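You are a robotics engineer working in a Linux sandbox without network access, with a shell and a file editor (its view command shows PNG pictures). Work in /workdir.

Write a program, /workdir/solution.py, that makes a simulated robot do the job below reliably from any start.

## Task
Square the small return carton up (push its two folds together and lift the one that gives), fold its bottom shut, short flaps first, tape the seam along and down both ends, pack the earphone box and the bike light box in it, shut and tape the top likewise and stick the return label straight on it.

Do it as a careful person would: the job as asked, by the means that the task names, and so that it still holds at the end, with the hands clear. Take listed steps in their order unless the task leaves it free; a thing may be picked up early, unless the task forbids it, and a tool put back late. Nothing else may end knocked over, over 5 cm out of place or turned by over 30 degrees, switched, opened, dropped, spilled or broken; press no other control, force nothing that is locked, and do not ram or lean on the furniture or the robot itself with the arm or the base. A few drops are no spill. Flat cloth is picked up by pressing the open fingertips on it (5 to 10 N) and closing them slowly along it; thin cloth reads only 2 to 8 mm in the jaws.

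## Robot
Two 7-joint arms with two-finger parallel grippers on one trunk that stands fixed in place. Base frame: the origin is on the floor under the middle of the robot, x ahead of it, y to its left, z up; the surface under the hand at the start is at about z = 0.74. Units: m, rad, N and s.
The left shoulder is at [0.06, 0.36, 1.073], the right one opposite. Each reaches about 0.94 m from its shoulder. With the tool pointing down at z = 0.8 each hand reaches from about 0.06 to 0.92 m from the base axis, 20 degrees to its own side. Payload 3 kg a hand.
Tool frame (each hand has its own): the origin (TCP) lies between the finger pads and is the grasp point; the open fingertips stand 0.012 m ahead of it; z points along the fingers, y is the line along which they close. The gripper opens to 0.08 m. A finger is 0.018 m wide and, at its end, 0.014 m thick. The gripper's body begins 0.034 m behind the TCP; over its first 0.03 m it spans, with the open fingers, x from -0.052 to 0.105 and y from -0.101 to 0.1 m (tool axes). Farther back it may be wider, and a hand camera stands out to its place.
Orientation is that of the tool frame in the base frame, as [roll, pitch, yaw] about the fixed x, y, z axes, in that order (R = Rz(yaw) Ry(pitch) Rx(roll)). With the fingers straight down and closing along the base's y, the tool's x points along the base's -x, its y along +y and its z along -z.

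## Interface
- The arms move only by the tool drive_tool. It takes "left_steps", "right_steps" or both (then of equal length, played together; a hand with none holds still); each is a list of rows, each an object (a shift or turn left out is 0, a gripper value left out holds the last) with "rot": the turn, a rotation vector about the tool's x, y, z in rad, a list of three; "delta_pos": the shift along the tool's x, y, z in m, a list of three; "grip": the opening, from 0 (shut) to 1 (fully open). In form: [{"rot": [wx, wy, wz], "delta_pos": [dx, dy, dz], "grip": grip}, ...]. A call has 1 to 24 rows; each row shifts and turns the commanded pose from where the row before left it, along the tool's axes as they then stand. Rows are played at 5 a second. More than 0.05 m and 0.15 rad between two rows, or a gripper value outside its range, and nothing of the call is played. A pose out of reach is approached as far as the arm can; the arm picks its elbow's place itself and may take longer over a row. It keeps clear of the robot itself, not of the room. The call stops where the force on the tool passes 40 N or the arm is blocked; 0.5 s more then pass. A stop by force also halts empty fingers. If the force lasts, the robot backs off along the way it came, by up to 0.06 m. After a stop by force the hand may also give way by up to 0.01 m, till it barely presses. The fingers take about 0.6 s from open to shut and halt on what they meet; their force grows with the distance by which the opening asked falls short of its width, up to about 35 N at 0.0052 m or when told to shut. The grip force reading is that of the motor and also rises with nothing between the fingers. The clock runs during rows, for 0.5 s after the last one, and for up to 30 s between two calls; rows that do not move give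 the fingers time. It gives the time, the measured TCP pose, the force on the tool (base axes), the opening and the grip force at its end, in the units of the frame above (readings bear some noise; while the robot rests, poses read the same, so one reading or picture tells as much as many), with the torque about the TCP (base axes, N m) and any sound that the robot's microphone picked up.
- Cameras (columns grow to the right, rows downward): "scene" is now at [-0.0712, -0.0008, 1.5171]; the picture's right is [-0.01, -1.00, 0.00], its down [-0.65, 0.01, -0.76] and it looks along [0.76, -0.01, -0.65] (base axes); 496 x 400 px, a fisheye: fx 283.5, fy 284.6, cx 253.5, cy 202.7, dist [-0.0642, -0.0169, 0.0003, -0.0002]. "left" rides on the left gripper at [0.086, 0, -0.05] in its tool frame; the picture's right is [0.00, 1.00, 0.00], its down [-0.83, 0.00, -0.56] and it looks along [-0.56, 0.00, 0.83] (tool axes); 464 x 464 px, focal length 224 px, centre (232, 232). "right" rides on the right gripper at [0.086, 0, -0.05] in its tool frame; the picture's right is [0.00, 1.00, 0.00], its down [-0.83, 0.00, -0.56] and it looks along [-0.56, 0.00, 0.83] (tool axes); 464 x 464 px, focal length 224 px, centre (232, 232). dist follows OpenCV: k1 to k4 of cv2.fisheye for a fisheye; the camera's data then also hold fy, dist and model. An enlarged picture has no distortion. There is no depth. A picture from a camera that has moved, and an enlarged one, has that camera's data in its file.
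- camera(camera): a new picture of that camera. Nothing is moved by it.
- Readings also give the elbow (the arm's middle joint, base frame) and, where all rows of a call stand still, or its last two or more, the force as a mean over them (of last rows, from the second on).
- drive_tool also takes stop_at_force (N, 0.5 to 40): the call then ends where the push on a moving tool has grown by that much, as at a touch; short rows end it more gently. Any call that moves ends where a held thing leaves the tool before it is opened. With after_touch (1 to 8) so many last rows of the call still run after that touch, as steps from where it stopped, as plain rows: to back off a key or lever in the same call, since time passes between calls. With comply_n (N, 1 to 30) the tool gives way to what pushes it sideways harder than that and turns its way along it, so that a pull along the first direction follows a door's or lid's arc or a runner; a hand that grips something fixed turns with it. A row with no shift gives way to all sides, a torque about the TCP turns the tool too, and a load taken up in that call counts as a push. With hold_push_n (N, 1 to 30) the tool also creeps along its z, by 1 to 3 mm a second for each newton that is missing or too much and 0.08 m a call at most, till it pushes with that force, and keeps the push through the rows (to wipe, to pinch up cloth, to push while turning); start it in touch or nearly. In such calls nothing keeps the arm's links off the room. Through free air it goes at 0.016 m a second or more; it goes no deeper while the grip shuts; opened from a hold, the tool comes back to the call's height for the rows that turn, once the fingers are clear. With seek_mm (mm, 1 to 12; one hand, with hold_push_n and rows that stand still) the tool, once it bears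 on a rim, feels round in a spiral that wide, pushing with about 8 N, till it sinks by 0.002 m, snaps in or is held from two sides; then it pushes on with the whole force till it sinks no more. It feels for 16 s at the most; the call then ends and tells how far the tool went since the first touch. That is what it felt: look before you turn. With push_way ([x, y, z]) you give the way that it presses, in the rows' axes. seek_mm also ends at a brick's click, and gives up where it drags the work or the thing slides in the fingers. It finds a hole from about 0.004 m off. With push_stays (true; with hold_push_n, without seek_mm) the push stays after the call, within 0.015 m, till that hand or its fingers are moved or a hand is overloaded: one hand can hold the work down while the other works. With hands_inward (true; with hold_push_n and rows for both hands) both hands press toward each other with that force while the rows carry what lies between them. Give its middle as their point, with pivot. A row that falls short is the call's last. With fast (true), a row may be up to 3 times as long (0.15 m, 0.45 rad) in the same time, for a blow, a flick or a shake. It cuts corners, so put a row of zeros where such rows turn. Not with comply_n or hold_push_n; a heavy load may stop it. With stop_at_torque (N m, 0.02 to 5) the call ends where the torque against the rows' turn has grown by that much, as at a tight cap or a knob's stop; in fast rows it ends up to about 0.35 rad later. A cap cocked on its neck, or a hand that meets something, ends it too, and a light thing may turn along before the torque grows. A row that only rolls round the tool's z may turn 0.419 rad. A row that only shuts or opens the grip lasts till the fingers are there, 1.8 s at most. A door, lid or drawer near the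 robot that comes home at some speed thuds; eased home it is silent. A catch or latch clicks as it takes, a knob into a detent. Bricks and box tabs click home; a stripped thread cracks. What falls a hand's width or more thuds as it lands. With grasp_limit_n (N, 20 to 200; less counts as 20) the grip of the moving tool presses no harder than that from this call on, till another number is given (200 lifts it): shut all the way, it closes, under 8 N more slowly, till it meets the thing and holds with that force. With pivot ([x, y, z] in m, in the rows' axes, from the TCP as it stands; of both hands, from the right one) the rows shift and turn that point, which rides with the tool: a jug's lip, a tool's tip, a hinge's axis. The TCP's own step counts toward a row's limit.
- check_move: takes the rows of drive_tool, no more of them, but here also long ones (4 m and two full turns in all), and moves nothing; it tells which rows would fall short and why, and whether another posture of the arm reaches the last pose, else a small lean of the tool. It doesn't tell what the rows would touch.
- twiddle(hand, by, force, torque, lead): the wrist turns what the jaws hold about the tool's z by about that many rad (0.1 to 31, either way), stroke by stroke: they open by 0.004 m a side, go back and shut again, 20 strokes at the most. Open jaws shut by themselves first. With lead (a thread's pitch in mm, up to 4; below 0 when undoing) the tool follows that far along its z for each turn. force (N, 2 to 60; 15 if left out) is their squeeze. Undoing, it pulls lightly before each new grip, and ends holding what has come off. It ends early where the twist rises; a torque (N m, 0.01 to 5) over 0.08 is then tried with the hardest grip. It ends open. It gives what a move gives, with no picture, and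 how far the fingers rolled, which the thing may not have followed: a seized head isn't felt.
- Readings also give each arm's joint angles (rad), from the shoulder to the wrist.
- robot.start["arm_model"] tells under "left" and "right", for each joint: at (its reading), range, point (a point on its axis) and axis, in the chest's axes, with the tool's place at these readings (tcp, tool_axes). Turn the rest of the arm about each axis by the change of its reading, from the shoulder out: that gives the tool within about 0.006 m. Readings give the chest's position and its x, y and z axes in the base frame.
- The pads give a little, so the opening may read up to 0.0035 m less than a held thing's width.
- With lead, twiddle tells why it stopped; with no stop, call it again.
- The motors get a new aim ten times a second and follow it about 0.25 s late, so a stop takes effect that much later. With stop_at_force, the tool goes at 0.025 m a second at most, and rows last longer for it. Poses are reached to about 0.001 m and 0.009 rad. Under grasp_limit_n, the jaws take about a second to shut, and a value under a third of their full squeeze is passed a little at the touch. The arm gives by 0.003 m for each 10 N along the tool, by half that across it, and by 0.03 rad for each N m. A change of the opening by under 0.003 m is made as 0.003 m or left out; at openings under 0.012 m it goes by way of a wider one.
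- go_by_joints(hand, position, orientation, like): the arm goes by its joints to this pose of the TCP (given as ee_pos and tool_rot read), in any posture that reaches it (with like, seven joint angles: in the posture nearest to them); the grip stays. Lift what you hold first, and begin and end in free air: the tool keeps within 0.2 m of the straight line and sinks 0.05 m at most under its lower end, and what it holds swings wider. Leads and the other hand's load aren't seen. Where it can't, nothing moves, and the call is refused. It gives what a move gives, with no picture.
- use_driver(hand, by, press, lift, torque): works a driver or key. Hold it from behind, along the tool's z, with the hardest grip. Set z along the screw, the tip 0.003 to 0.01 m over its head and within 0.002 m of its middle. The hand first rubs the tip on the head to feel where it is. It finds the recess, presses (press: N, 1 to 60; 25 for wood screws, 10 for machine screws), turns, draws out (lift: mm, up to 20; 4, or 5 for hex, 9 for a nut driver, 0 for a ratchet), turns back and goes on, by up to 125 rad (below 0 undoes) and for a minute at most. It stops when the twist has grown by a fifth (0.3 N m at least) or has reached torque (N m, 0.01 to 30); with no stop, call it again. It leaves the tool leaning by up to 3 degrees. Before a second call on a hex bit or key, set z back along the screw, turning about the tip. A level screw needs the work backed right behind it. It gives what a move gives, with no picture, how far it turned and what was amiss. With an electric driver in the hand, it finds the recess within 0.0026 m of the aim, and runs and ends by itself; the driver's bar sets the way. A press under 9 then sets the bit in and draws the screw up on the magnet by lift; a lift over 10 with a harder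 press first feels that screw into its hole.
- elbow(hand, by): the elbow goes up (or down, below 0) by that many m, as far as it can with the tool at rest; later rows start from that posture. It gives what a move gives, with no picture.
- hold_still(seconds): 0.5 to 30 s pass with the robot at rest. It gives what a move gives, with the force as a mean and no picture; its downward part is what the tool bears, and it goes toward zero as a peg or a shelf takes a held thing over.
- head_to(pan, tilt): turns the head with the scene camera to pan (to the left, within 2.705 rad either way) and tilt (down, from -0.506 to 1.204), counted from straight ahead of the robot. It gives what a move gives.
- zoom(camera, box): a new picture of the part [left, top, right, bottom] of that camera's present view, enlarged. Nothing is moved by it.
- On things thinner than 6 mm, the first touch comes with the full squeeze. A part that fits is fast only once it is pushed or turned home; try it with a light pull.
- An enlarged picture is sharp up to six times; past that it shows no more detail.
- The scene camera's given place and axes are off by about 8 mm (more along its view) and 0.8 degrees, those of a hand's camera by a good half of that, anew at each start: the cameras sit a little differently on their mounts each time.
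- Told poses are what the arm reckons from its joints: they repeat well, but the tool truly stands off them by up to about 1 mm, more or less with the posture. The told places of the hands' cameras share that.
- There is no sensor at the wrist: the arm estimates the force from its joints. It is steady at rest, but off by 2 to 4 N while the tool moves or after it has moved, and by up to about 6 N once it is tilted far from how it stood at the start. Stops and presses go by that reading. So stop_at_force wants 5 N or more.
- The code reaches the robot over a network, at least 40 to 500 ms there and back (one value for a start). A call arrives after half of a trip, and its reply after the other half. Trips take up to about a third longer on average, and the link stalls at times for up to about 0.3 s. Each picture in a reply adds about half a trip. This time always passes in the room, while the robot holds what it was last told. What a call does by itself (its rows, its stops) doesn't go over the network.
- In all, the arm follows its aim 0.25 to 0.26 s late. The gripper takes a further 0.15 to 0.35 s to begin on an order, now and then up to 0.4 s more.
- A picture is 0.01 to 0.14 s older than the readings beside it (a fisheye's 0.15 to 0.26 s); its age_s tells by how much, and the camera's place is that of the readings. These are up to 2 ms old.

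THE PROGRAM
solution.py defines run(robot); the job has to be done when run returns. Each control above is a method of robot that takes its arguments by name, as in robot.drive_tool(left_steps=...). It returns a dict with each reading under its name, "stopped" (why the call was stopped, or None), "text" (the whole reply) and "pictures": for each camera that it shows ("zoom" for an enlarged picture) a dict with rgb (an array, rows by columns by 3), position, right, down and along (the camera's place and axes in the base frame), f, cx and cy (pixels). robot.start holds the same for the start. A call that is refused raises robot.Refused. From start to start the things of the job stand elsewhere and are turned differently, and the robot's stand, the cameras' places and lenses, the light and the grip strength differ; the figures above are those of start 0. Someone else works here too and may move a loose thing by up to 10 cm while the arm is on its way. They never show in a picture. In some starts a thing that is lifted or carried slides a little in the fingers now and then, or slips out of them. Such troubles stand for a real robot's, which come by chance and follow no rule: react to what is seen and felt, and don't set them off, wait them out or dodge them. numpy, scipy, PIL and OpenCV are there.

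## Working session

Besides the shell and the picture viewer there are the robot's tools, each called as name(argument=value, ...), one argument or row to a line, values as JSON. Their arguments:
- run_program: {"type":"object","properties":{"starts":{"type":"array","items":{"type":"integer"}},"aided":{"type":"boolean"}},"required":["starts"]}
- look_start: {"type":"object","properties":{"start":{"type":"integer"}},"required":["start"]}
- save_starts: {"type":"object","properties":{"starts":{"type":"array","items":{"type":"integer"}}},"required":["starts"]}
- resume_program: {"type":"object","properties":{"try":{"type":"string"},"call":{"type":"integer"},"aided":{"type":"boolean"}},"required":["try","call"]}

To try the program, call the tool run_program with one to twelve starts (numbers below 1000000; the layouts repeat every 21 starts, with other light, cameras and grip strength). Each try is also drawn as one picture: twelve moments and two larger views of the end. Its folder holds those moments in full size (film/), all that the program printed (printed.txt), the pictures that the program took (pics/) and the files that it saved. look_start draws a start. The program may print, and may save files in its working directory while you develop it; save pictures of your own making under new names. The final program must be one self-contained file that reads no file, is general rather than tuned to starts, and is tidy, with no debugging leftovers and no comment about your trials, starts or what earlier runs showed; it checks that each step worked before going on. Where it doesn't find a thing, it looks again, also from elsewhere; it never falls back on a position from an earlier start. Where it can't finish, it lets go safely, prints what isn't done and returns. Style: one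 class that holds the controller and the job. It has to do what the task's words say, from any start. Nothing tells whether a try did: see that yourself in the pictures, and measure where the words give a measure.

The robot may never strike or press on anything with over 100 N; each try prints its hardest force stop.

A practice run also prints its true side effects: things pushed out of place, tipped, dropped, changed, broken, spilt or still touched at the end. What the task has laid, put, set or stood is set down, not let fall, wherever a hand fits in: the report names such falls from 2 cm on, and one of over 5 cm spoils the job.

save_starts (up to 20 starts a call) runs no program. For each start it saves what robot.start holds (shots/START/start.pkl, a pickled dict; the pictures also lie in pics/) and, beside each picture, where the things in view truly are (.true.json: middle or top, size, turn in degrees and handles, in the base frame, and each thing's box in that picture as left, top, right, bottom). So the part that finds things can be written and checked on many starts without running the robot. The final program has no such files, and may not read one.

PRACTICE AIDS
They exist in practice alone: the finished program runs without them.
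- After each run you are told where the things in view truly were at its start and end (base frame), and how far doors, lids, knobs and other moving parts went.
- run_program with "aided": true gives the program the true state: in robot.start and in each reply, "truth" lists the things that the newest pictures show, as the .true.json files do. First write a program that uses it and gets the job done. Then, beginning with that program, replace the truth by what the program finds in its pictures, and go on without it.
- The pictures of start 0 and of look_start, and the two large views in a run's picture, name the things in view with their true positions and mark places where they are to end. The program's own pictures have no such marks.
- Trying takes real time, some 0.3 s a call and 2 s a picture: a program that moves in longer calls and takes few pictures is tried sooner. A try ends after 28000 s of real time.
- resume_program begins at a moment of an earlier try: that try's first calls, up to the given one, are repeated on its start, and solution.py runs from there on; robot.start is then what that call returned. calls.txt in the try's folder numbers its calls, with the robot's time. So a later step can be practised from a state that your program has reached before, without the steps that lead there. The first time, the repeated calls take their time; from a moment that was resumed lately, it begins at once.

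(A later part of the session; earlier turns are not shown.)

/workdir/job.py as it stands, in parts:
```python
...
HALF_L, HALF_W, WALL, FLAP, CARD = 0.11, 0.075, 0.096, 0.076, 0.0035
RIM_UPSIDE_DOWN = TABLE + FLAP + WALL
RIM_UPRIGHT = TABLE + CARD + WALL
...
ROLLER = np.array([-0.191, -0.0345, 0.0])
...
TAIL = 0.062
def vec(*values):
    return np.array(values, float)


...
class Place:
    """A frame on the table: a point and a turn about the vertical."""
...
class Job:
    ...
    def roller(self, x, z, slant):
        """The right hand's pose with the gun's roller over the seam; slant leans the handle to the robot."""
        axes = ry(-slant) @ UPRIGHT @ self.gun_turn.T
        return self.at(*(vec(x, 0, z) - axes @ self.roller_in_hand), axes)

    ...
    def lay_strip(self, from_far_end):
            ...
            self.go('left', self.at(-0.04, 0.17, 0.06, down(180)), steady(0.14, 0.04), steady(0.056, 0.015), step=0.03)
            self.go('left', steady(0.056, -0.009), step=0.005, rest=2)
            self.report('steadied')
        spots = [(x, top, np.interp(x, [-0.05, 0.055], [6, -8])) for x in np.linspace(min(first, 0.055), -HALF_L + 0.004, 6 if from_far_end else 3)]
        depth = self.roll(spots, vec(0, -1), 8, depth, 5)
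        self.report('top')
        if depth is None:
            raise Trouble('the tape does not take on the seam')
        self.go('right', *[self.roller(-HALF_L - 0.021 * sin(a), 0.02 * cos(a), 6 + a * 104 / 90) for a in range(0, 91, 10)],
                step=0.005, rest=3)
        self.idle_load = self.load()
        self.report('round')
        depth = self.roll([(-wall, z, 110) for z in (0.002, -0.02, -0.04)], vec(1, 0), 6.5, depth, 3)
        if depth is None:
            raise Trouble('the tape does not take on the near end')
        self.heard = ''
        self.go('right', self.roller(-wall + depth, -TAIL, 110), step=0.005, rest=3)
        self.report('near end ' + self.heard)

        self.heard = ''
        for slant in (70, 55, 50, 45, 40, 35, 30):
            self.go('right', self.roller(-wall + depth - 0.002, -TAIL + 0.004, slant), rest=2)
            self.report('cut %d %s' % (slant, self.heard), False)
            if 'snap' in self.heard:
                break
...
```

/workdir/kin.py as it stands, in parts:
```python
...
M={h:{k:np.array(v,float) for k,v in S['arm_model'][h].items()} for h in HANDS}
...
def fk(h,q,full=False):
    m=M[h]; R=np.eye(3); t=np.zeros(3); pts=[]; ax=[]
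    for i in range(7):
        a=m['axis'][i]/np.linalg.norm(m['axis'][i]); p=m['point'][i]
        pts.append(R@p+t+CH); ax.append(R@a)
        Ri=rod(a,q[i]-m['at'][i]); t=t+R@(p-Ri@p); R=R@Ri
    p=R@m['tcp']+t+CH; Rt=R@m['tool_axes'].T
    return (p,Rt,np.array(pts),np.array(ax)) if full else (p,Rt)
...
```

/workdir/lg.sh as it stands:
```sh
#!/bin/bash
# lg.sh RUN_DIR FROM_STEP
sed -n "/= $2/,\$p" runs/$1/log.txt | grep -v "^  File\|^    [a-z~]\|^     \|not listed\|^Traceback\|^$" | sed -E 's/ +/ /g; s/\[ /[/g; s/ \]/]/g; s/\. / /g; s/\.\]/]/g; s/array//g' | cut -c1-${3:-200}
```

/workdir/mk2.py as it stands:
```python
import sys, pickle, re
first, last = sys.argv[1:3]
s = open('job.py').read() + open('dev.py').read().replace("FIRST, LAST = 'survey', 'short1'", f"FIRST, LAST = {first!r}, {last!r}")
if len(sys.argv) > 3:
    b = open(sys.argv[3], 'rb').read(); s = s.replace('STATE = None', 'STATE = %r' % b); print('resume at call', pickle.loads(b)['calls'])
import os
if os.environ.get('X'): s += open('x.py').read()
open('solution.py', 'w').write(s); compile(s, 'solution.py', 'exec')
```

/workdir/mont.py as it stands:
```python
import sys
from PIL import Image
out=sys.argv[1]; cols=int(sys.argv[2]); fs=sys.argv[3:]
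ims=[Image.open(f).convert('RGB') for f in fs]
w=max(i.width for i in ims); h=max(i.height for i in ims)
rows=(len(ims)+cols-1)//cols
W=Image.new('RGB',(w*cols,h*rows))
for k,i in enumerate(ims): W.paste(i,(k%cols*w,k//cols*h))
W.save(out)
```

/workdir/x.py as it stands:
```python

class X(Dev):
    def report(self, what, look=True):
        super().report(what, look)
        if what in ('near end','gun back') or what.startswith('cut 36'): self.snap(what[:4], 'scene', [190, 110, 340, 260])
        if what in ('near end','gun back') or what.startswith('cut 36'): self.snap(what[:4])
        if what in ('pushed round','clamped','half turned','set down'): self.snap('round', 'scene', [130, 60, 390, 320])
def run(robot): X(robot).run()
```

```bash
cd /workdir && ./lg.sh 054_start4 tape1 | sed -n '/top:/,$p' | sed -E 's/ in\[.*//; s/\| bb.*\| d/| d/' | cut -c1-190
```

```text
[265 #153] top: l e[1.7 -1.2 6.1] F[-4 -2 20] w80.1 r e[-2.7 0.8 3.8] F[2 -2 6] w22.1 T[0.33 -0.07 -0.01] | d[0.7 0.4] 0.0
[284 #158] round: l e[1.9 -1.1 6.1] F[-4 -2 20] w80.1 r e[-1.1 0.2 -0.8] F[-0 -2 -4] w22.1 T[0.04 0.15 0.2] | d[0.7 0.4] 0.0
[286 #160] press 0.0018 2.2: l e[1.9 -1.1 6.1] F[-4 -2 20] w80.1 r e[-1.8 0.2 -0.3] F[-3 -2 -3] w22.1 T[0.06 -0.15 0.09]
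[287 #161] press 0.0035 2.1: l e[1.9 -1.1 6.1] F[-4 -2 20] w80.1 r e[-2.1 0 -0.7] F[-3 -3 -3] w22.1 T[-0.04 0.03 -0.11]
[289 #162] press 0.0052 2.9: l e[1.9 -1.1 6.1] F[-4 -2 20] w80.1 r e[-2.4 -0.1 -0.4] F[-3 -3 -2] w22.1 T[0.11 0.05 -0.38]
[290 #163] press 0.0067 2.9: l e[1.9 -1.1 6.1] F[-4 -2 20] w80.1 r e[-2.5 0.3 0.2] F[-3 -3 -2] w22.1 T[-0.03 0.06 -0.47]
[292 #164] press 0.0081 2.7: l e[1.9 -1.1 6.1] F[-3 -2 20] w80.1 r e[-3.3 0.4 0.3] F[-3 -3 -1] w22.1 T[0.11 0.14 -0.56]
[293 #165] press 0.0096 3.0: l e[1.9 -1.1 6.1] F[-4 -2 20] w80.1 r e[-2.1 0.1 0.8] F[-3 -3 -1] w22.1 T[0.11 0.01 -0.49]
[294 #166] press 0.0110 2.5: l e[1.9 -1.1 6.1] F[-4 -2 20] w80.1 r e[-1.8 0.3 0.1] F[-3 -2 -0] w22.1 T[0.11 0.11 -0.63]
[296 #167] press 0.0126 0.9: l e[1.9 -1.1 6.1] F[-4 -2 20] w80.1 r e[-1.4 -0 0.3] F[-1 -1 0] w22.1 T[0.12 -0.02 -0.61]
[298 #168] roll [-0.124 -0.02 110] 0.0148 1.8 : l e[2 -1.1 6.1] F[-3 -2 20] w80.1 r e[-2.9 0.1 -0.3] F[-2 -1 2] w23.9 T[0 0.18 -0.73]
[303 #171] roll [-0.124 -0.02 110] 0.0168 4.1 : l e[2 -1.2 6] F[-2 -2 20] w80.1 r e[-1.8 0.3 0.8] F[-5 -3 1] w24.2 T[0.02 -0.18 -0.76]
[309 #174] roll [-0.124 -0.02 110] 0.0188 2.5 : l e[2.1 -1.2 6] F[-2 -2 20] w80.1 r e[-2.6 -0.2 0.6] F[-3 -3 1] w24.2 T[0.12 0.08 -0.76]
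<run_path>.Trouble: the tape does not take on the near end
[309 #174] failed: l e[2.1 -1.2 6] F[-2 -2 20] w80.1 r e[-2.6 -0.2 0.6] F[-3 -3 1] w24.2 T[0.12 0.08 -0.76] | d[1.7 0.2] 0.7
```

```bash
cd /workdir && python3 - <<'E'
s=open('job.py').read()
s=s.replace("6 + a * 104 / 90) for a in range(0, 91, 10)],\n                step=0.005, rest=3)","6 + a * 98 / 90) for a in range(0, 91, 10)],\n                self.roller(-HALF_L - 0.021, -0.009, 104), step=0.005, rest=3)")
s=s.replace("[(-wall, z, 110) for z in (0.002, -0.02, -0.04)]","[(-wall, z, 104) for z in (-0.009, -0.025, -0.042)]").replace("-TAIL, 110)","-TAIL, 104)")
open('job.py','w').write(s)
E
X=1 python3 mk2.py tape1 turn runs/046_start4/after_long1.pkl
```

```text
resume at call 124
```

resume_program(
  try="046_start4",
  call=124,
  aided=true,
)

```text
start 4: the program ran to its end; ended at 463 s after 129 calls; force stops 0; side effects: rt gun is still touched; picture: runs/055_start4/film.png
truly, at the start (base frame, m): small return carton middle [0.655, 0.216, 0.742], turned -69.0 degrees; earphone box middle [0.607, 0.414, 0.757], turned -32.0 degrees; small return carton inside top [0.615, 0.2, 0.818], turned -69.0 degrees; bike light box middle [0.798, 0.469, 0.76], turned -116.0 degrees; return label middle [0.718, -0.36, 0.815], turned -64.0 degrees; small return carton back bottom flap middle [0.629, 0.045, 0.751], turned to 0.0 degrees (shut 90.0, open 0.0); small return carton right bottom flap middle [0.646, 0.013, 0.744], turned to -0.0 degrees (shut 90.0, open 0.0); small return carton back wall middle [0.709, 0.076, 0.751], turned to 178.0 degrees (shut 90.0, open 0.0); red tape gun middle [0.738, -0.129, 0.769], turned -5.0 degrees; small return carton front bottom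 flap middle [0.574, 0.184, 0.742], turned to 0.0 degrees (shut 90.0, open 0.0); small return carton left bottom flap middle [0.565, 0.218, 0.748], turned to 0.0 degrees (shut 90.0, open 0.0); small return carton left wall middle [0.642, 0.248, 0.748], turned to 2.0 degrees (shut 90.0, open 0.0); small return carton back top flap middle [0.79, 0.108, 0.751], turned to 0.0 degrees (shut 90.0, open 0.0); label feeder middle [0.748, -0.346, 0.777], turned -64.0 degrees; small return carton left top flap middle [0.719, 0.278, 0.748], turned to 0.0 degrees (shut 90.0, open 0.0)
truly, at the end (base frame, m): small return carton middle [0.617, 0.002, 0.864], turned -14.0 degrees; earphone box middle [0.63, 0.52, 0.757], turned 0.0 degrees; small return carton inside top [0.635, 0.077, 0.906], turned -14.0 degrees; bike light box middle [0.76, 0.521, 0.76], turned 180.0 degrees; return label middle [0.718, -0.36, 0.815], turned -64.0 degrees; red tape gun middle [0.589, 0.088, 1.116], turned -103.0 degrees; small return carton left bottom flap middle [0.566, 0.093, 0.908], turned to 89.9 degrees (shut 90.0, open 0.0); small return carton front bottom flap middle [0.626, 0.039, 0.912], turned to 90.1 degrees (shut 90.0, open 0.0); small return carton back bottom flap middle [0.65, 0.113, 0.912], turned to 90.3 degrees (shut 90.0, open 0.0); small return carton right bottom flap middle [0.71, 0.059, 0.908], turned to 89.9 degrees (shut 90.0, open 0.0); small return carton left wall middle [0.529, 0.104, 0.864], turned to 87.9 degrees (shut 90.0, open 0.0); small return carton back wall middle [0.659, 0.15, 0.864], turned to 92.1 degrees (shut 90.0, open 0.0); small return carton right wall middle [0.746, 0.049, 0.864], turned to 87.9 degrees (shut 90.0, open 0.0); small return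 carton left top flap middle [0.529, 0.104, 0.782], turned to -0.0 degrees (shut 90.0, open 0.0); small return carton front top flap middle [0.617, 0.003, 0.778], turned to 0.6 degrees (shut 90.0, open 0.0); small return carton back top flap middle [0.659, 0.15, 0.778], turned to 0.7 degrees (shut 90.0, open 0.0)
truly, parts that move: small return carton back bottom flap turns from 90 (shut) to 0 (open) degrees: 0 at the start, 0 to 90.3 on the way, 90.3 at the end; small return carton right bottom flap turns from 90 (shut) to 0 (open) degrees: -0 at the start, -0 to 90 on the way, 89.9 at the end; small return carton back wall turns from 90 (shut) to 0 (open) degrees: 178 at the start, 92.1 to 178 on the way, 92.1 at the end; small return carton front bottom flap turns from 90 (shut) to 0 (open) degrees: 0 at the start, 0 to 90.3 on the way, 90.1 at the end; small return carton left bottom flap turns from 90 (shut) to 0 (open) degrees: 0 at the start, 0 to 90 on the way, 89.9 at the end; small return carton left wall turns from 90 (shut) to 0 (open) degrees: 2 at the start, 2 to 87.9 on the way, 87.9 at the end; small return carton back top flap turns from 90 (shut) to 0 (open) degrees: 0 at the start, 0 to 2 on the way, 0.7 at the end; small return carton left top flap turns from 90 (shut) to 0 (open) degrees: 0 at the start, 0 to 0 on the way, -0 at the end
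FAILED in tape1 Trouble('stopped in row 3 (right hand): the arm was blocked (upper arm on something outside); the commanded pose is now the measured one')
```

```bash
cd /workdir && ./lg.sh 055_start4 tape1 | sed -n '/top:/,$p' | sed -E 's/ in\[.*//; s/\| bb.*\| d/| d/' | cut -c1-190
```

```text
[265 #153] top: l e[1.2 -1.2 6.2] F[-4 -2 20] w80.1 r e[-2.7 0.4 2.9] F[2 -2 5] w22.1 T[0.2 -0.01 -0.05] | d[0.5 0.8] 0.0
[286 #158] round: l e[1.4 -1.1 6.2] F[-4 -2 20] w80.1 r e[-1.8 -0.3 -2.5] F[0 -1 -4] w22.1 T[-0.08 0.02 0.18] | d[0.9 0.9] 0.0
[287 #160] press 0.0008 5.7: l e[1.5 -1.1 6.2] F[-3 -2 20] w80.1 r e[-4.8 0.2 -2.4] F[-6 -2 -3] w22.1 T[0.14 -0.07 0.04]
[289 #161] roll [-0.124 -0.025 104] 0.0008 5.6 heard: rip: l e[1.9 -1 6.3] F[-2 -2 20] w80.1 r e[-4.3 0.3 -1.2] F[-6 -3 -2] w22.1 T[0.2 0.09 -0.02]
[291 #162] roll [-0.124 -0.042 104] 0.0010 2.4 heard: rip: l e[1.9 -1 6.3] F[-2 -2 20] w80.1 r e[-4.4 0.3 -1.6] F[-2 -2 -1] w22.1 T[0.07 0.37 0.02]
[293 #163] near end : l e[2 -1.1 6.3] F[-2 -2 19] w80.1 r e[-5.2 0.3 -1.9] F[-7 -1 -3] w22.1 T[0.06 -0.05 -0.05] | d[1.7 0.3] 0.7
[295 #165] cut 70 : l e[3.7 -0.1 5.9] F[3 -1 20] w80.1 r e[-2.5 -0.1 -1.6] F[0 -2 -4] w22.4 T[-0.11 0.02 0.26]
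[297 #166] cut 55 : l e[3.7 -0.1 5.9] F[3 -1 20] w80.1 r e[-2.8 0.1 -1.8] F[0 -1 -4] w22.1 T[0.09 0.12 0.15]
[298 #167] cut 50 : l e[3.7 -0.1 5.9] F[3 -1 20] w80.1 r e[-2.7 0 -1.4] F[-1 -2 -4] w22.1 T[-0.01 -0.15 0.24]
[299 #168] cut 45 : l e[3.7 -0.1 5.9] F[3 -1 20] w80.1 r e[-3.2 0 -1.7] F[-0 -2 -4] w22.1 T[-0.03 -0.01 0.08]
[300 #169] cut 40 : l e[3.7 -0.1 5.9] F[3 -1 20] w80.1 r e[-3.4 0.1 -1.8] F[-0 -2 -4] w22.1 T[-0.05 -0.05 0.18]
[301 #170] cut 35 : l e[3.7 -0.1 5.9] F[4 -1 19] w80.1 r e[-4.9 0.2 -1.5] F[-4 -3 -0] w22.1 T[0.01 -0.03 0.38]
[302 #171] cut 30 : l e[3.6 -0.2 5.9] F[4 -1 19] w80.1 r e[-5.7 0.7 0.7] F[-7 -4 3] w22.9 T[0.05 0.06 0.46]
[306 #173] away 0.17 : l e[3.6 -0.2 5.9] F[3 -1 20] w80.1 r e[-2.7 -0.7 -1.6] F[-0 -3 -5] w22.9 T[-0.11 0.04 0.21]
[307 #174] away 0.19 : l e[3.6 -0.2 5.9] F[3 -1 20] w80.1 r e[-3.1 -0.1 -1.7] F[-0 -3 -4] w22.9 T[0.04 0.17 0.21]
[309 #175] away 0.21 heard: snap: l e[3.6 -0.2 5.9] F[3 -1 20] w80.1 r e[-3.1 -0.3 -2.1] F[-0 -3 -3] w22.9 T[0.09 -0.09 0.16]
[327 #182] gun back: l e[1.8 0 -2.4] F[0 1 -0] w79.8 r e[-0.2 4.2 6.2] F[0 1 5] w22.1 T[-0.09 0.23 0.01] | d[3.7 0.6] 1.8
carton [0.6364 0.0762 0] -15.7 moved [3.6 0.8]
[349 #194] pushed round: l e[1.4 -0.5 -2.5] F[1 1 -1] w0.0 r e[1.3 0 -0.6] F[-0 -4 -1] w0.0 | d[53.1 0.1] 0.0
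carton [0.6344 0.0776 0] -105.7 moved [-0.9 -2.3]
[370 #204] pushed round: l e[-0.6 0.7 0] F[-0 1 -2] w0.0 r e[0.7 -0.1 0.2] F[2 -4 -0] w0.0 | bb=90.2 fb=90.2 lb=89.9 lw=87.9 rb=89.9
carton [0.6322 0.0789 0] -18.1 moved [-2.5 0.7]
[390 #216] gun: l e[-0.3 0.5 6.3] F[-4 -1 15] w80.1 r e[0.5 -1.6 -0.5] F[1 -2 -0] w22.1 T[-0.34 0.05 -0.24] | d[-0.5 0.2] 0.0
[398 #220] raised: l e[-0.1 0.5 6.3] F[-5 -1 16] w80.1 r e[0.2 -0.8 -1.2] F[1 -2 -4] w22.1 T[0.13 0.28 -0.01] | d[-0.4 0.2] 0.0
[402 #222] over: l e[-0.1 0.6 6.3] F[-5 -1 16] w80.1 r e[-0.2 0.1 -1.8] F[1 -1 -4] w22.1 T[0.19 0.09 -0.24] | d[-0.5 0.5] 0.0
[405 #224] press 0.0030 19.3: l e[-0.2 0.7 6.3] F[-4 -0 16] w80.1 r e[-0.1 0.1 6.5] F[2 -3 16] w22.1 T[0.08 -0.14 0.31]
[409 #225] roll [-0.063 0.014 6] 0.0030 18.6 heard: rip, rip, rip: l e[-0.2 0.8 6.3] F[-4 -0 16] w80.1 r e[-0.4 0.9 6.7] F[3 -2 15] w22.1 T[0.24 0.06 -0.1]
[412 #226] roll [-0.106 0.014 6] 0.0020 17.8 heard: rip: l e[-0.2 0.7 6.3] F[-4 -0 16] w80.1 r e[0.8 -0 5.5] F[3 -3 14] w22.1 T[0.3 -0.07 -0.15]
[412 #226] top: l e[-0.2 0.7 6.3] F[-4 -0 16] w80.1 r e[0.8 -0 5.5] F[3 -3 14] w22.1 T[0.3 -0.07 -0.15] | d[-0.5 0.5] 0.0
[432 #231] round: l e[0 0.7 6.3] F[-4 -1 16] w80.1 r e[-1.3 -1 -2.4] F[0 -2 -5] w22.1 T[-0.19 0.19 0.15] | d[-0.2 0.6] 0.0
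[433 #233] press 0.0010 6.9: l e[1 0.8 6.3] F[-1 -1 15] w80.1 r e[-4.1 -1.4 -2.5] F[-7 -1 -4] w22.1 T[0.07 0.04 0.06]
[435 #234] roll [-0.124 -0.025 104] 0.0010 3.7 heard: rip: l e[1.1 0.7 6.3] F[-1 -2 16] w80.1 r e[-3.5 -1.3 -2.7] F[-3 -3 -4] w22.1 T[-0.18 0.3 0.17]
[437 #235] roll [-0.124 -0.042 104] 0.0017 7.4 heard: rip: l e[1.2 0.7 6.4] F[-0 -2 15] w80.1 r e[-4.1 -0.8 -2.2] F[-7 -2 -2] w22.1 T[0.02 0.18 -0.06]
[439 #236] near end : l e[1.3 0.7 6.4] F[-0 -2 15] w80.1 r e[-3.7 -1.2 -2.3] F[-5 -2 -2] w22.1 T[0.09 0.3 0.04] | d[3.2 -1] 1.8
[442 #238] cut 70 : l e[1.6 1.3 6.5] F[3 0 15] w80.1 r e[-1 -0.9 -3.3] F[-1 -2 -3] w22.4 T[-0.04 0.05 0.2]
[443 #239] cut 55 : l e[1.2 1.3 6.5] F[1 -0 15] w80.1 r e[-1.4 -0.3 -2.7] F[-0 -2 -4] w22.4 T[0 0.01 0.28]
[444 #240] cut 50 : l e[1.2 1.3 6.5] F[1 -1 15] w80.1 r e[-1 -0.7 -2.4] F[1 -3 -4] w22.4 T[0.07 0.16 0.23]
[445 #241] cut 45 : l e[1.2 1.3 6.5] F[1 -1 15] w80.1 r e[-1.4 -0.2 -2.8] F[-1 -2 -4] w22.4 T[-0.04 0.04 0.23]
[446 #242] cut 40 : l e[1.2 1.3 6.5] F[1 -1 15] w80.1 r e[-1.3 -0.5 -2.6] F[-1 -3 -4] w22.4 T[-0.18 -0.13 0.12]
[448 #243] cut 35 : l e[1.3 1.1 6.5] F[1 -1 15] w80.1 r e[-2.1 -0.2 -1.9] F[-3 -3 -1] w22.4 T[0.21 -0.09 0.3]
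[449 #244] cut 30 : l e[1.3 1.1 6.5] F[2 -1 14] w80.1 r e[-5.4 0.7 -0.5] F[-9 -2 2] w22.9 T[-0.1 0.12 0.63]
[452 #246] away 0.17 : l e[1.3 1.1 6.5] F[1 -1 15] w80.1 r e[-1.2 -0.4 -2.6] F[0 -3 -3] w22.9 T[0.13 0.1 0.22]
[453 #247] away 0.19 : l e[1.3 1.1 6.5] F[1 -1 15] w80.1 r e[-0.9 -0.7 -2.7] F[0 -2 -3] w22.9 T[0.07 0.06 0.2]
[455 #248] away 0.21 heard: snap: l e[0.7 0.6 6.5] F[-1 -0 14] w80.1 r e[-1.4 -0.1 -2.3] F[-0 -3 -4] w22.9 T[-0.07 0.13 0.28]
 !! 252 stopped in row 3 (right hand): the arm was blocked (upper arm on something outside); the commanded pose is now the measured one
solution.py", line 649, in tape_seam
<run_path>.Trouble: stopped in row 3 (right hand): the arm was blocked (upper arm on something outside); the commanded pose is now the measured one
[463 #252] failed: l e[-0.4 0.1 0.4] F[1 1 0] w79.8 r e[0 0 0] F[-1 -3 -5] w22.1 T[0.09 0.15 -0] | d[5.9 -0.8] 4.2
```

```bash
cd /workdir && cat > el.sh <<'E'
#!/bin/bash
# el.sh RUN FROM TO [hand]
H=${4:-right}
awk -v a=$2 -v b=$3 -v H=$H '/^###/{c=$2;k=$3;seen=0} $0~H"_ee_pos"{p=$2$3$4} $0~H"_joint"{j=$3$4$5$6$7$8$9} $0~H"_elbow"{if(c>=a&&c<=b&&j!=lj){print c,substr(k,1,5),p,"el",$2$3$4,j};lj=j}' runs/$1/text.txt
E
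chmod +x el.sh; ./el.sh 055_start4 125 260 | awk 'NR<=10 || NR%3==0 || $1>246 || ($1>174 && $1<184)'; python3 mont.py tmp/m.png 4 runs/055_start4/v0[15]*.png runs/055_start4/film/*11* runs/055_start4/film/*12* 2>/dev/null || ls runs/055_start4/film
```

```text
125 hold_ [0.5201,-0.3001,1.0508] el [0.0709,-0.3643,1.3991] [0.211,-0.223,-0.077,2.374,-0.024,0.995,0.148]
127 drive [0.52,-0.3001,1.0509] el [0.0709,-0.3643,1.3991] [0.211,-0.223,-0.077,2.374,-0.024,0.997,0.148]
128 drive [0.5197,-0.3001,1.051] el [0.0709,-0.3643,1.3991] [0.211,-0.223,-0.077,2.374,-0.024,0.995,0.148]
129 drive [0.4993,-0.2998,1.1591] el [0.025,-0.373,1.397] [0.208,-0.368,-0.061,2.232,-0.026,1.272,0.159]
130 drive [0.686,-0.1397,0.8696] el [0.2929,-0.2819,1.2889] [0.316,0.595,0.024,1.759,-0.024,0.785,0.438]
131 drive [0.6858,-0.1392,0.7692] el [0.3271,-0.269,1.2371] [0.321,0.789,0.019,1.724,-0.03,0.625,0.442]
132 drive [0.6861,-0.1391,0.7695] el [0.3271,-0.269,1.2371] [0.321,0.787,0.019,1.724,-0.03,0.625,0.443]
134 drive [0.6623,-0.1225,0.9411] el [0.291,-0.3819,1.3032] [-0.243,0.552,0.424,1.918,1.272,1.045,0.525]
135 drive [0.6618,-0.1216,0.9705] el [0.278,-0.38,1.3161] [-0.25,0.494,0.429,1.929,1.267,1.065,0.572]
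136 drive [0.6616,-0.1216,1.0604] el [0.2379,-0.3729,1.3469] [-0.267,0.337,0.438,1.923,1.253,1.14,0.721]
140 drive [0.769,0.0346,1.119] el [0.3119,-0.3258,1.2782] [-0.037,0.665,0.546,1.478,1.714,0.815,0.894]
145 drive [0.7415,0.0438,1.1119] el [0.3,-0.329,1.293] [-0.059,0.609,0.585,1.588,1.791,0.805,0.951]
149 drive [0.6982,0.0572,1.1163] el [0.2749,-0.3289,1.3161] [-0.079,0.508,0.623,1.73,1.892,0.801,0.799]
152 drive [0.5744,0.0956,1.1218] el [0.198,-0.316,1.3659] [-0.073,0.234,0.712,2.061,2.197,0.82,0.459]
156 drive [0.3774,0.1569,1.0565] el [0.1259,-0.291,1.385] [0.112,0.056,0.836,2.412,2.733,0.908,-0.775]
160 drive [0.3255,0.1737,0.8879] el [0.255,-0.2379,1.3051] [0.346,0.56,0.63,2.409,2.766,1.211,-2.021]
163 drive [0.3264,0.1736,0.8354] el [0.2861,-0.2211,1.263] [0.387,0.724,0.553,2.346,2.698,1.285,-2.08]
167 drive [0.3931,0.1522,1.0018] el [0.2009,-0.2982,1.3609] [-0.021,0.295,0.916,2.391,2.667,0.969,-0.846]
170 drive [0.4319,0.1401,1.0287] el [0.194,-0.3079,1.3659] [-0.11,0.26,0.946,2.339,2.569,0.908,-0.463]
173 drive [0.3623,0.1612,1.0119] el [0.1799,-0.2952,1.3702] [-0.033,0.236,0.995,2.429,2.756,0.963,-0.764]
175 drive [0.3239,0.1737,1.0114] el [0.175,-0.2931,1.3711] [-0.058,0.237,1.1,2.461,2.857,0.97,-0.84]
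176 drive [0.4101,0.1464,1.1484] el [0.0529,-0.2878,1.3918] [-0.141,-0.188,1.016,2.335,2.574,0.817,0.143]
177 drive [0.4105,0.1468,1.148] el [0.054,-0.2881,1.3921] [-0.141,-0.188,1.016,2.335,2.576,0.817,0.141]
178 drive [0.5663,0.0977,1.1733] el [0.1689,-0.319,1.3781] [-0.22,0.143,0.88,2.051,2.175,0.764,0.672]
179 drive [0.5885,-0.066,1.1724] el [0.116,-0.3277,1.3929] [-0.407,-0.08,0.67,2.278,1.974,1.157,0.85]
180 drive [0.6611,-0.1212,0.9607] el [0.2838,-0.4021,1.3069] [-0.393,0.55,0.597,1.936,1.204,0.993,0.571]
181 drive [0.5927,-0.101,0.8746] el [0.289,-0.3489,1.3051] [-0.11,0.543,0.45,1.948,0.497,0.916,0.436]
182 drive [0.6868,-0.1374,0.7752] el [0.331,-0.284,1.2389] [0.244,0.782,0.105,1.719,-0.127,0.642,0.499]
188 drive [0.498,-0.2986,1.1592] el [0.02,-0.3611,1.3969] [0.094,-0.377,0.037,2.239,0.019,1.269,0.119]
192 drive [0.7592,-0.0104,0.9004] el [0.3351,-0.2409,1.2031] [0.387,0.906,0.072,1.147,0.117,1.018,-1.196]
197 drive [0.5524,-0.0428,1.0015] el [0.172,-0.2987,1.3739] [0.415,0.147,0.129,2.098,0.178,0.813,-1.141]
201 drive [0.7236,0.0005,1.0008] el [0.305,-0.2579,1.2639] [0.337,0.693,0.183,1.267,0.04,1.11,-1.108]
204 drive [0.5624,0.0038,0.9002] el [0.2389,-0.271,1.3313] [0.356,0.41,0.257,2.03,0.072,0.618,-1.035]
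209 go_by [0.4998,-0.3,1.1604] el [0.0269,-0.384,1.397] [0.309,-0.372,-0.154,2.225,-0.054,1.281,0.182]
214 drive [0.6893,-0.1384,0.8677] el [0.2917,-0.2708,1.2851] [0.384,0.611,-0.049,1.737,0.035,0.801,0.401]
218 drive [0.6622,-0.1215,0.9405] el [0.289,-0.369,1.3052] [-0.155,0.534,0.326,1.916,1.311,1.077,0.518]
222 drive [0.6708,0.0664,1.1345] el [0.2442,-0.3141,1.339] [0.028,0.384,0.515,1.812,1.979,0.813,0.885]
226 drive [0.5458,0.1071,1.1236] el [0.173,-0.304,1.3739] [0.086,0.157,0.588,2.122,2.302,0.831,0.433]
230 drive [0.3318,0.1764,0.9717] el [0.1891,-0.265,1.3571] [0.279,0.297,0.745,2.442,2.855,1.052,-1.515]
234 drive [0.327,0.1772,0.8716] el [0.256,-0.2251,1.2961] [0.419,0.592,0.562,2.382,2.777,1.234,-2.014]
238 drive [0.3527,0.1692,0.9484] el [0.2221,-0.2669,1.3411] [0.218,0.396,0.745,2.416,2.78,1.077,-1.326]
241 drive [0.4068,0.1523,1.0107] el [0.1889,-0.2909,1.365] [0.063,0.253,0.822,2.367,2.67,0.946,-0.702]
244 drive [0.446,0.1404,1.0362] el [0.191,-0.3039,1.367] [-0.054,0.246,0.876,2.307,2.553,0.894,-0.328]
247 drive [0.3453,0.1718,1.0108] el [0.167,-0.2841,1.372] [0.098,0.206,0.913,2.433,2.834,0.967,-0.773]
248 drive [0.326,0.1787,1.0112] el [0.2321,-0.323,1.3481] [-0.253,0.449,1.29,2.429,2.857,0.902,-1.049]
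249 drive [0.4125,0.1505,1.1475] el [0.2311,-0.4031,1.3481] [-0.726,0.559,1.726,2.222,2.71,0.468,-0.613]
251 drive [0.5688,0.0996,1.1706] el [0.3351,-0.4462,1.2271] [-0.592,1.089,1.681,1.827,2.288,0.019,-0.225]
252 drive [0.5719,0.0921,1.1694] el [0.333,-0.452,1.227] [-0.611,1.094,1.688,1.838,2.272,0.014,-0.211]
```

```bash
cd /workdir && cat > tmp/k7.py <<'E'
import sys; sys.path.insert(0,'/workdir')
import kin, numpy as np
from job import *
from scipy.optimize import least_squares
np.set_printoptions(precision=2,suppress=True,linewidth=200)
print(kin.M['right']['range'].T)
class J(Job):
    def __init__(s): s.gun_turn,s.roller_in_hand=np.eye(3),ROLLER; s.rim=RIM_UPSIDE_DOWN
def solve(p,R,q3,q0):
    def f(x):
        q=np.insert(x,2,q3); pc,Rc=kin.fk('right',q); return np.r_[p-pc,.3*Rotation.from_matrix(R@Rc.T).as_rotvec()]
    r=least_squares(f,np.delete(q0,2)); return np.insert(r.x,2,q3),r.cost
for y in (0,.09):
  for yaw in (-18,-26):
    for rim in (RIM_UPSIDE_DOWN,RIM_UPRIGHT):
      j=J(); j.rim=rim; j.carton=Place(.64-.15*y,y,yaw)
      for (x,z,l) in ((-.128,.01,70),(-.131,-.009,104)):
        p,R,_=j.roller(x,z,l); out=[]
        for q3 in (0,.3,.6,.9,1.2):
            q,c=solve(p,R,q3,vec(.3,.4,.7,2.4,2.8,1.1,-1.6)); out.append('%.2f/%.2f/%.2f'%(q[4],q[3],kin.fk('right',q,True)[2][3][1]))
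        print(y,yaw,round(rim,2),l,p,out)
E
python3 tmp/k7.py
```

```text
[[-2.86 -1.73 -2.86  0.1  -2.86 -0.58 -3.65]
 [ 2.86  1.73  2.86  3.04  2.86  3.12  2.08]]
0 -18 0.91 70 [0.36 0.09 1.02] ['2.71/2.64/-0.31', '2.71/2.64/-0.30', '2.71/2.64/-0.30', '2.72/2.64/-0.30', '2.73/2.65/-0.28']
0 -18 0.91 104 [0.33 0.1  0.89] ['2.80/2.62/-0.21', '2.74/2.61/-0.24', '2.68/2.60/-0.27', '2.59/2.58/-0.32', '2.50/2.44/-0.50']
0 -18 0.84 70 [0.36 0.09 0.95] ['2.72/2.63/-0.26', '2.70/2.62/-0.27', '2.68/2.62/-0.28', '2.64/2.61/-0.31', '2.57/2.58/-0.38']
0 -18 0.84 104 [0.33 0.1  0.82] ['2.79/2.53/-0.17', '2.67/2.51/-0.21', '2.54/2.49/-0.27', '2.37/2.44/-0.38', '2.34/2.15/-0.48']
0 -26 0.91 70 [0.37 0.13 1.02] ['2.95/2.52/-0.28', '2.95/2.52/-0.28', '2.95/2.52/-0.29', '2.94/2.52/-0.29', '2.94/2.51/-0.30']
0 -26 0.91 104 [0.35 0.14 0.89] ['3.04/2.49/-0.19', '2.98/2.49/-0.21', '2.91/2.48/-0.24', '2.81/2.47/-0.30', '2.61/2.35/-0.47']
0 -26 0.84 70 [0.37 0.13 0.95] ['2.96/2.52/-0.23', '2.94/2.51/-0.25', '2.91/2.51/-0.27', '2.87/2.50/-0.30', '2.77/2.47/-0.37']
0 -26 0.84 104 [0.35 0.14 0.82] ['3.04/2.41/-0.15', '2.92/2.41/-0.18', '2.78/2.39/-0.24', '2.58/2.35/-0.34', '2.49/2.08/-0.44']
0.09 -18 0.91 70 [0.35 0.18 1.02] ['2.87/2.42/-0.26', '2.86/2.41/-0.26', '2.86/2.41/-0.27', '2.85/2.41/-0.28', '2.83/2.39/-0.31']
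0.09 -18 0.91 104 [0.32 0.19 0.89] ['2.96/2.40/-0.17', '2.90/2.39/-0.20', '2.83/2.38/-0.22', '2.73/2.36/-0.27', '2.59/2.28/-0.39']
0.09 -18 0.84 70 [0.35 0.18 0.95] ['2.88/2.41/-0.21', '2.86/2.41/-0.23', '2.82/2.40/-0.25', '2.78/2.39/-0.28', '2.70/2.35/-0.35']
0.09 -18 0.84 104 [0.32 0.19 0.82] ['2.96/2.32/-0.13', '2.84/2.31/-0.17', '2.72/2.29/-0.22', '2.55/2.25/-0.30', '2.49/2.05/-0.42']
0.09 -26 0.91 70 [0.36 0.22 1.02] ['3.10/2.28/-0.23', '3.09/2.28/-0.24', '3.08/2.28/-0.25', '3.07/2.27/-0.27', '3.04/2.27/-0.31']
0.09 -26 0.91 104 [0.33 0.23 0.89] ['3.17/2.25/-0.15', '3.11/2.25/-0.17', '3.03/2.24/-0.20', '2.92/2.23/-0.25', '2.72/2.18/-0.35']
0.09 -26 0.84 70 [0.36 0.22 0.95] ['3.10/2.28/-0.19', '3.07/2.27/-0.21', '3.03/2.27/-0.23', '2.98/2.26/-0.26', '2.87/2.24/-0.33']
0.09 -26 0.84 104 [0.33 0.23 0.82] ['3.17/2.17/-0.11', '3.06/2.17/-0.15', '2.92/2.16/-0.19', '2.73/2.13/-0.26', '2.48/2.04/-0.37']
```

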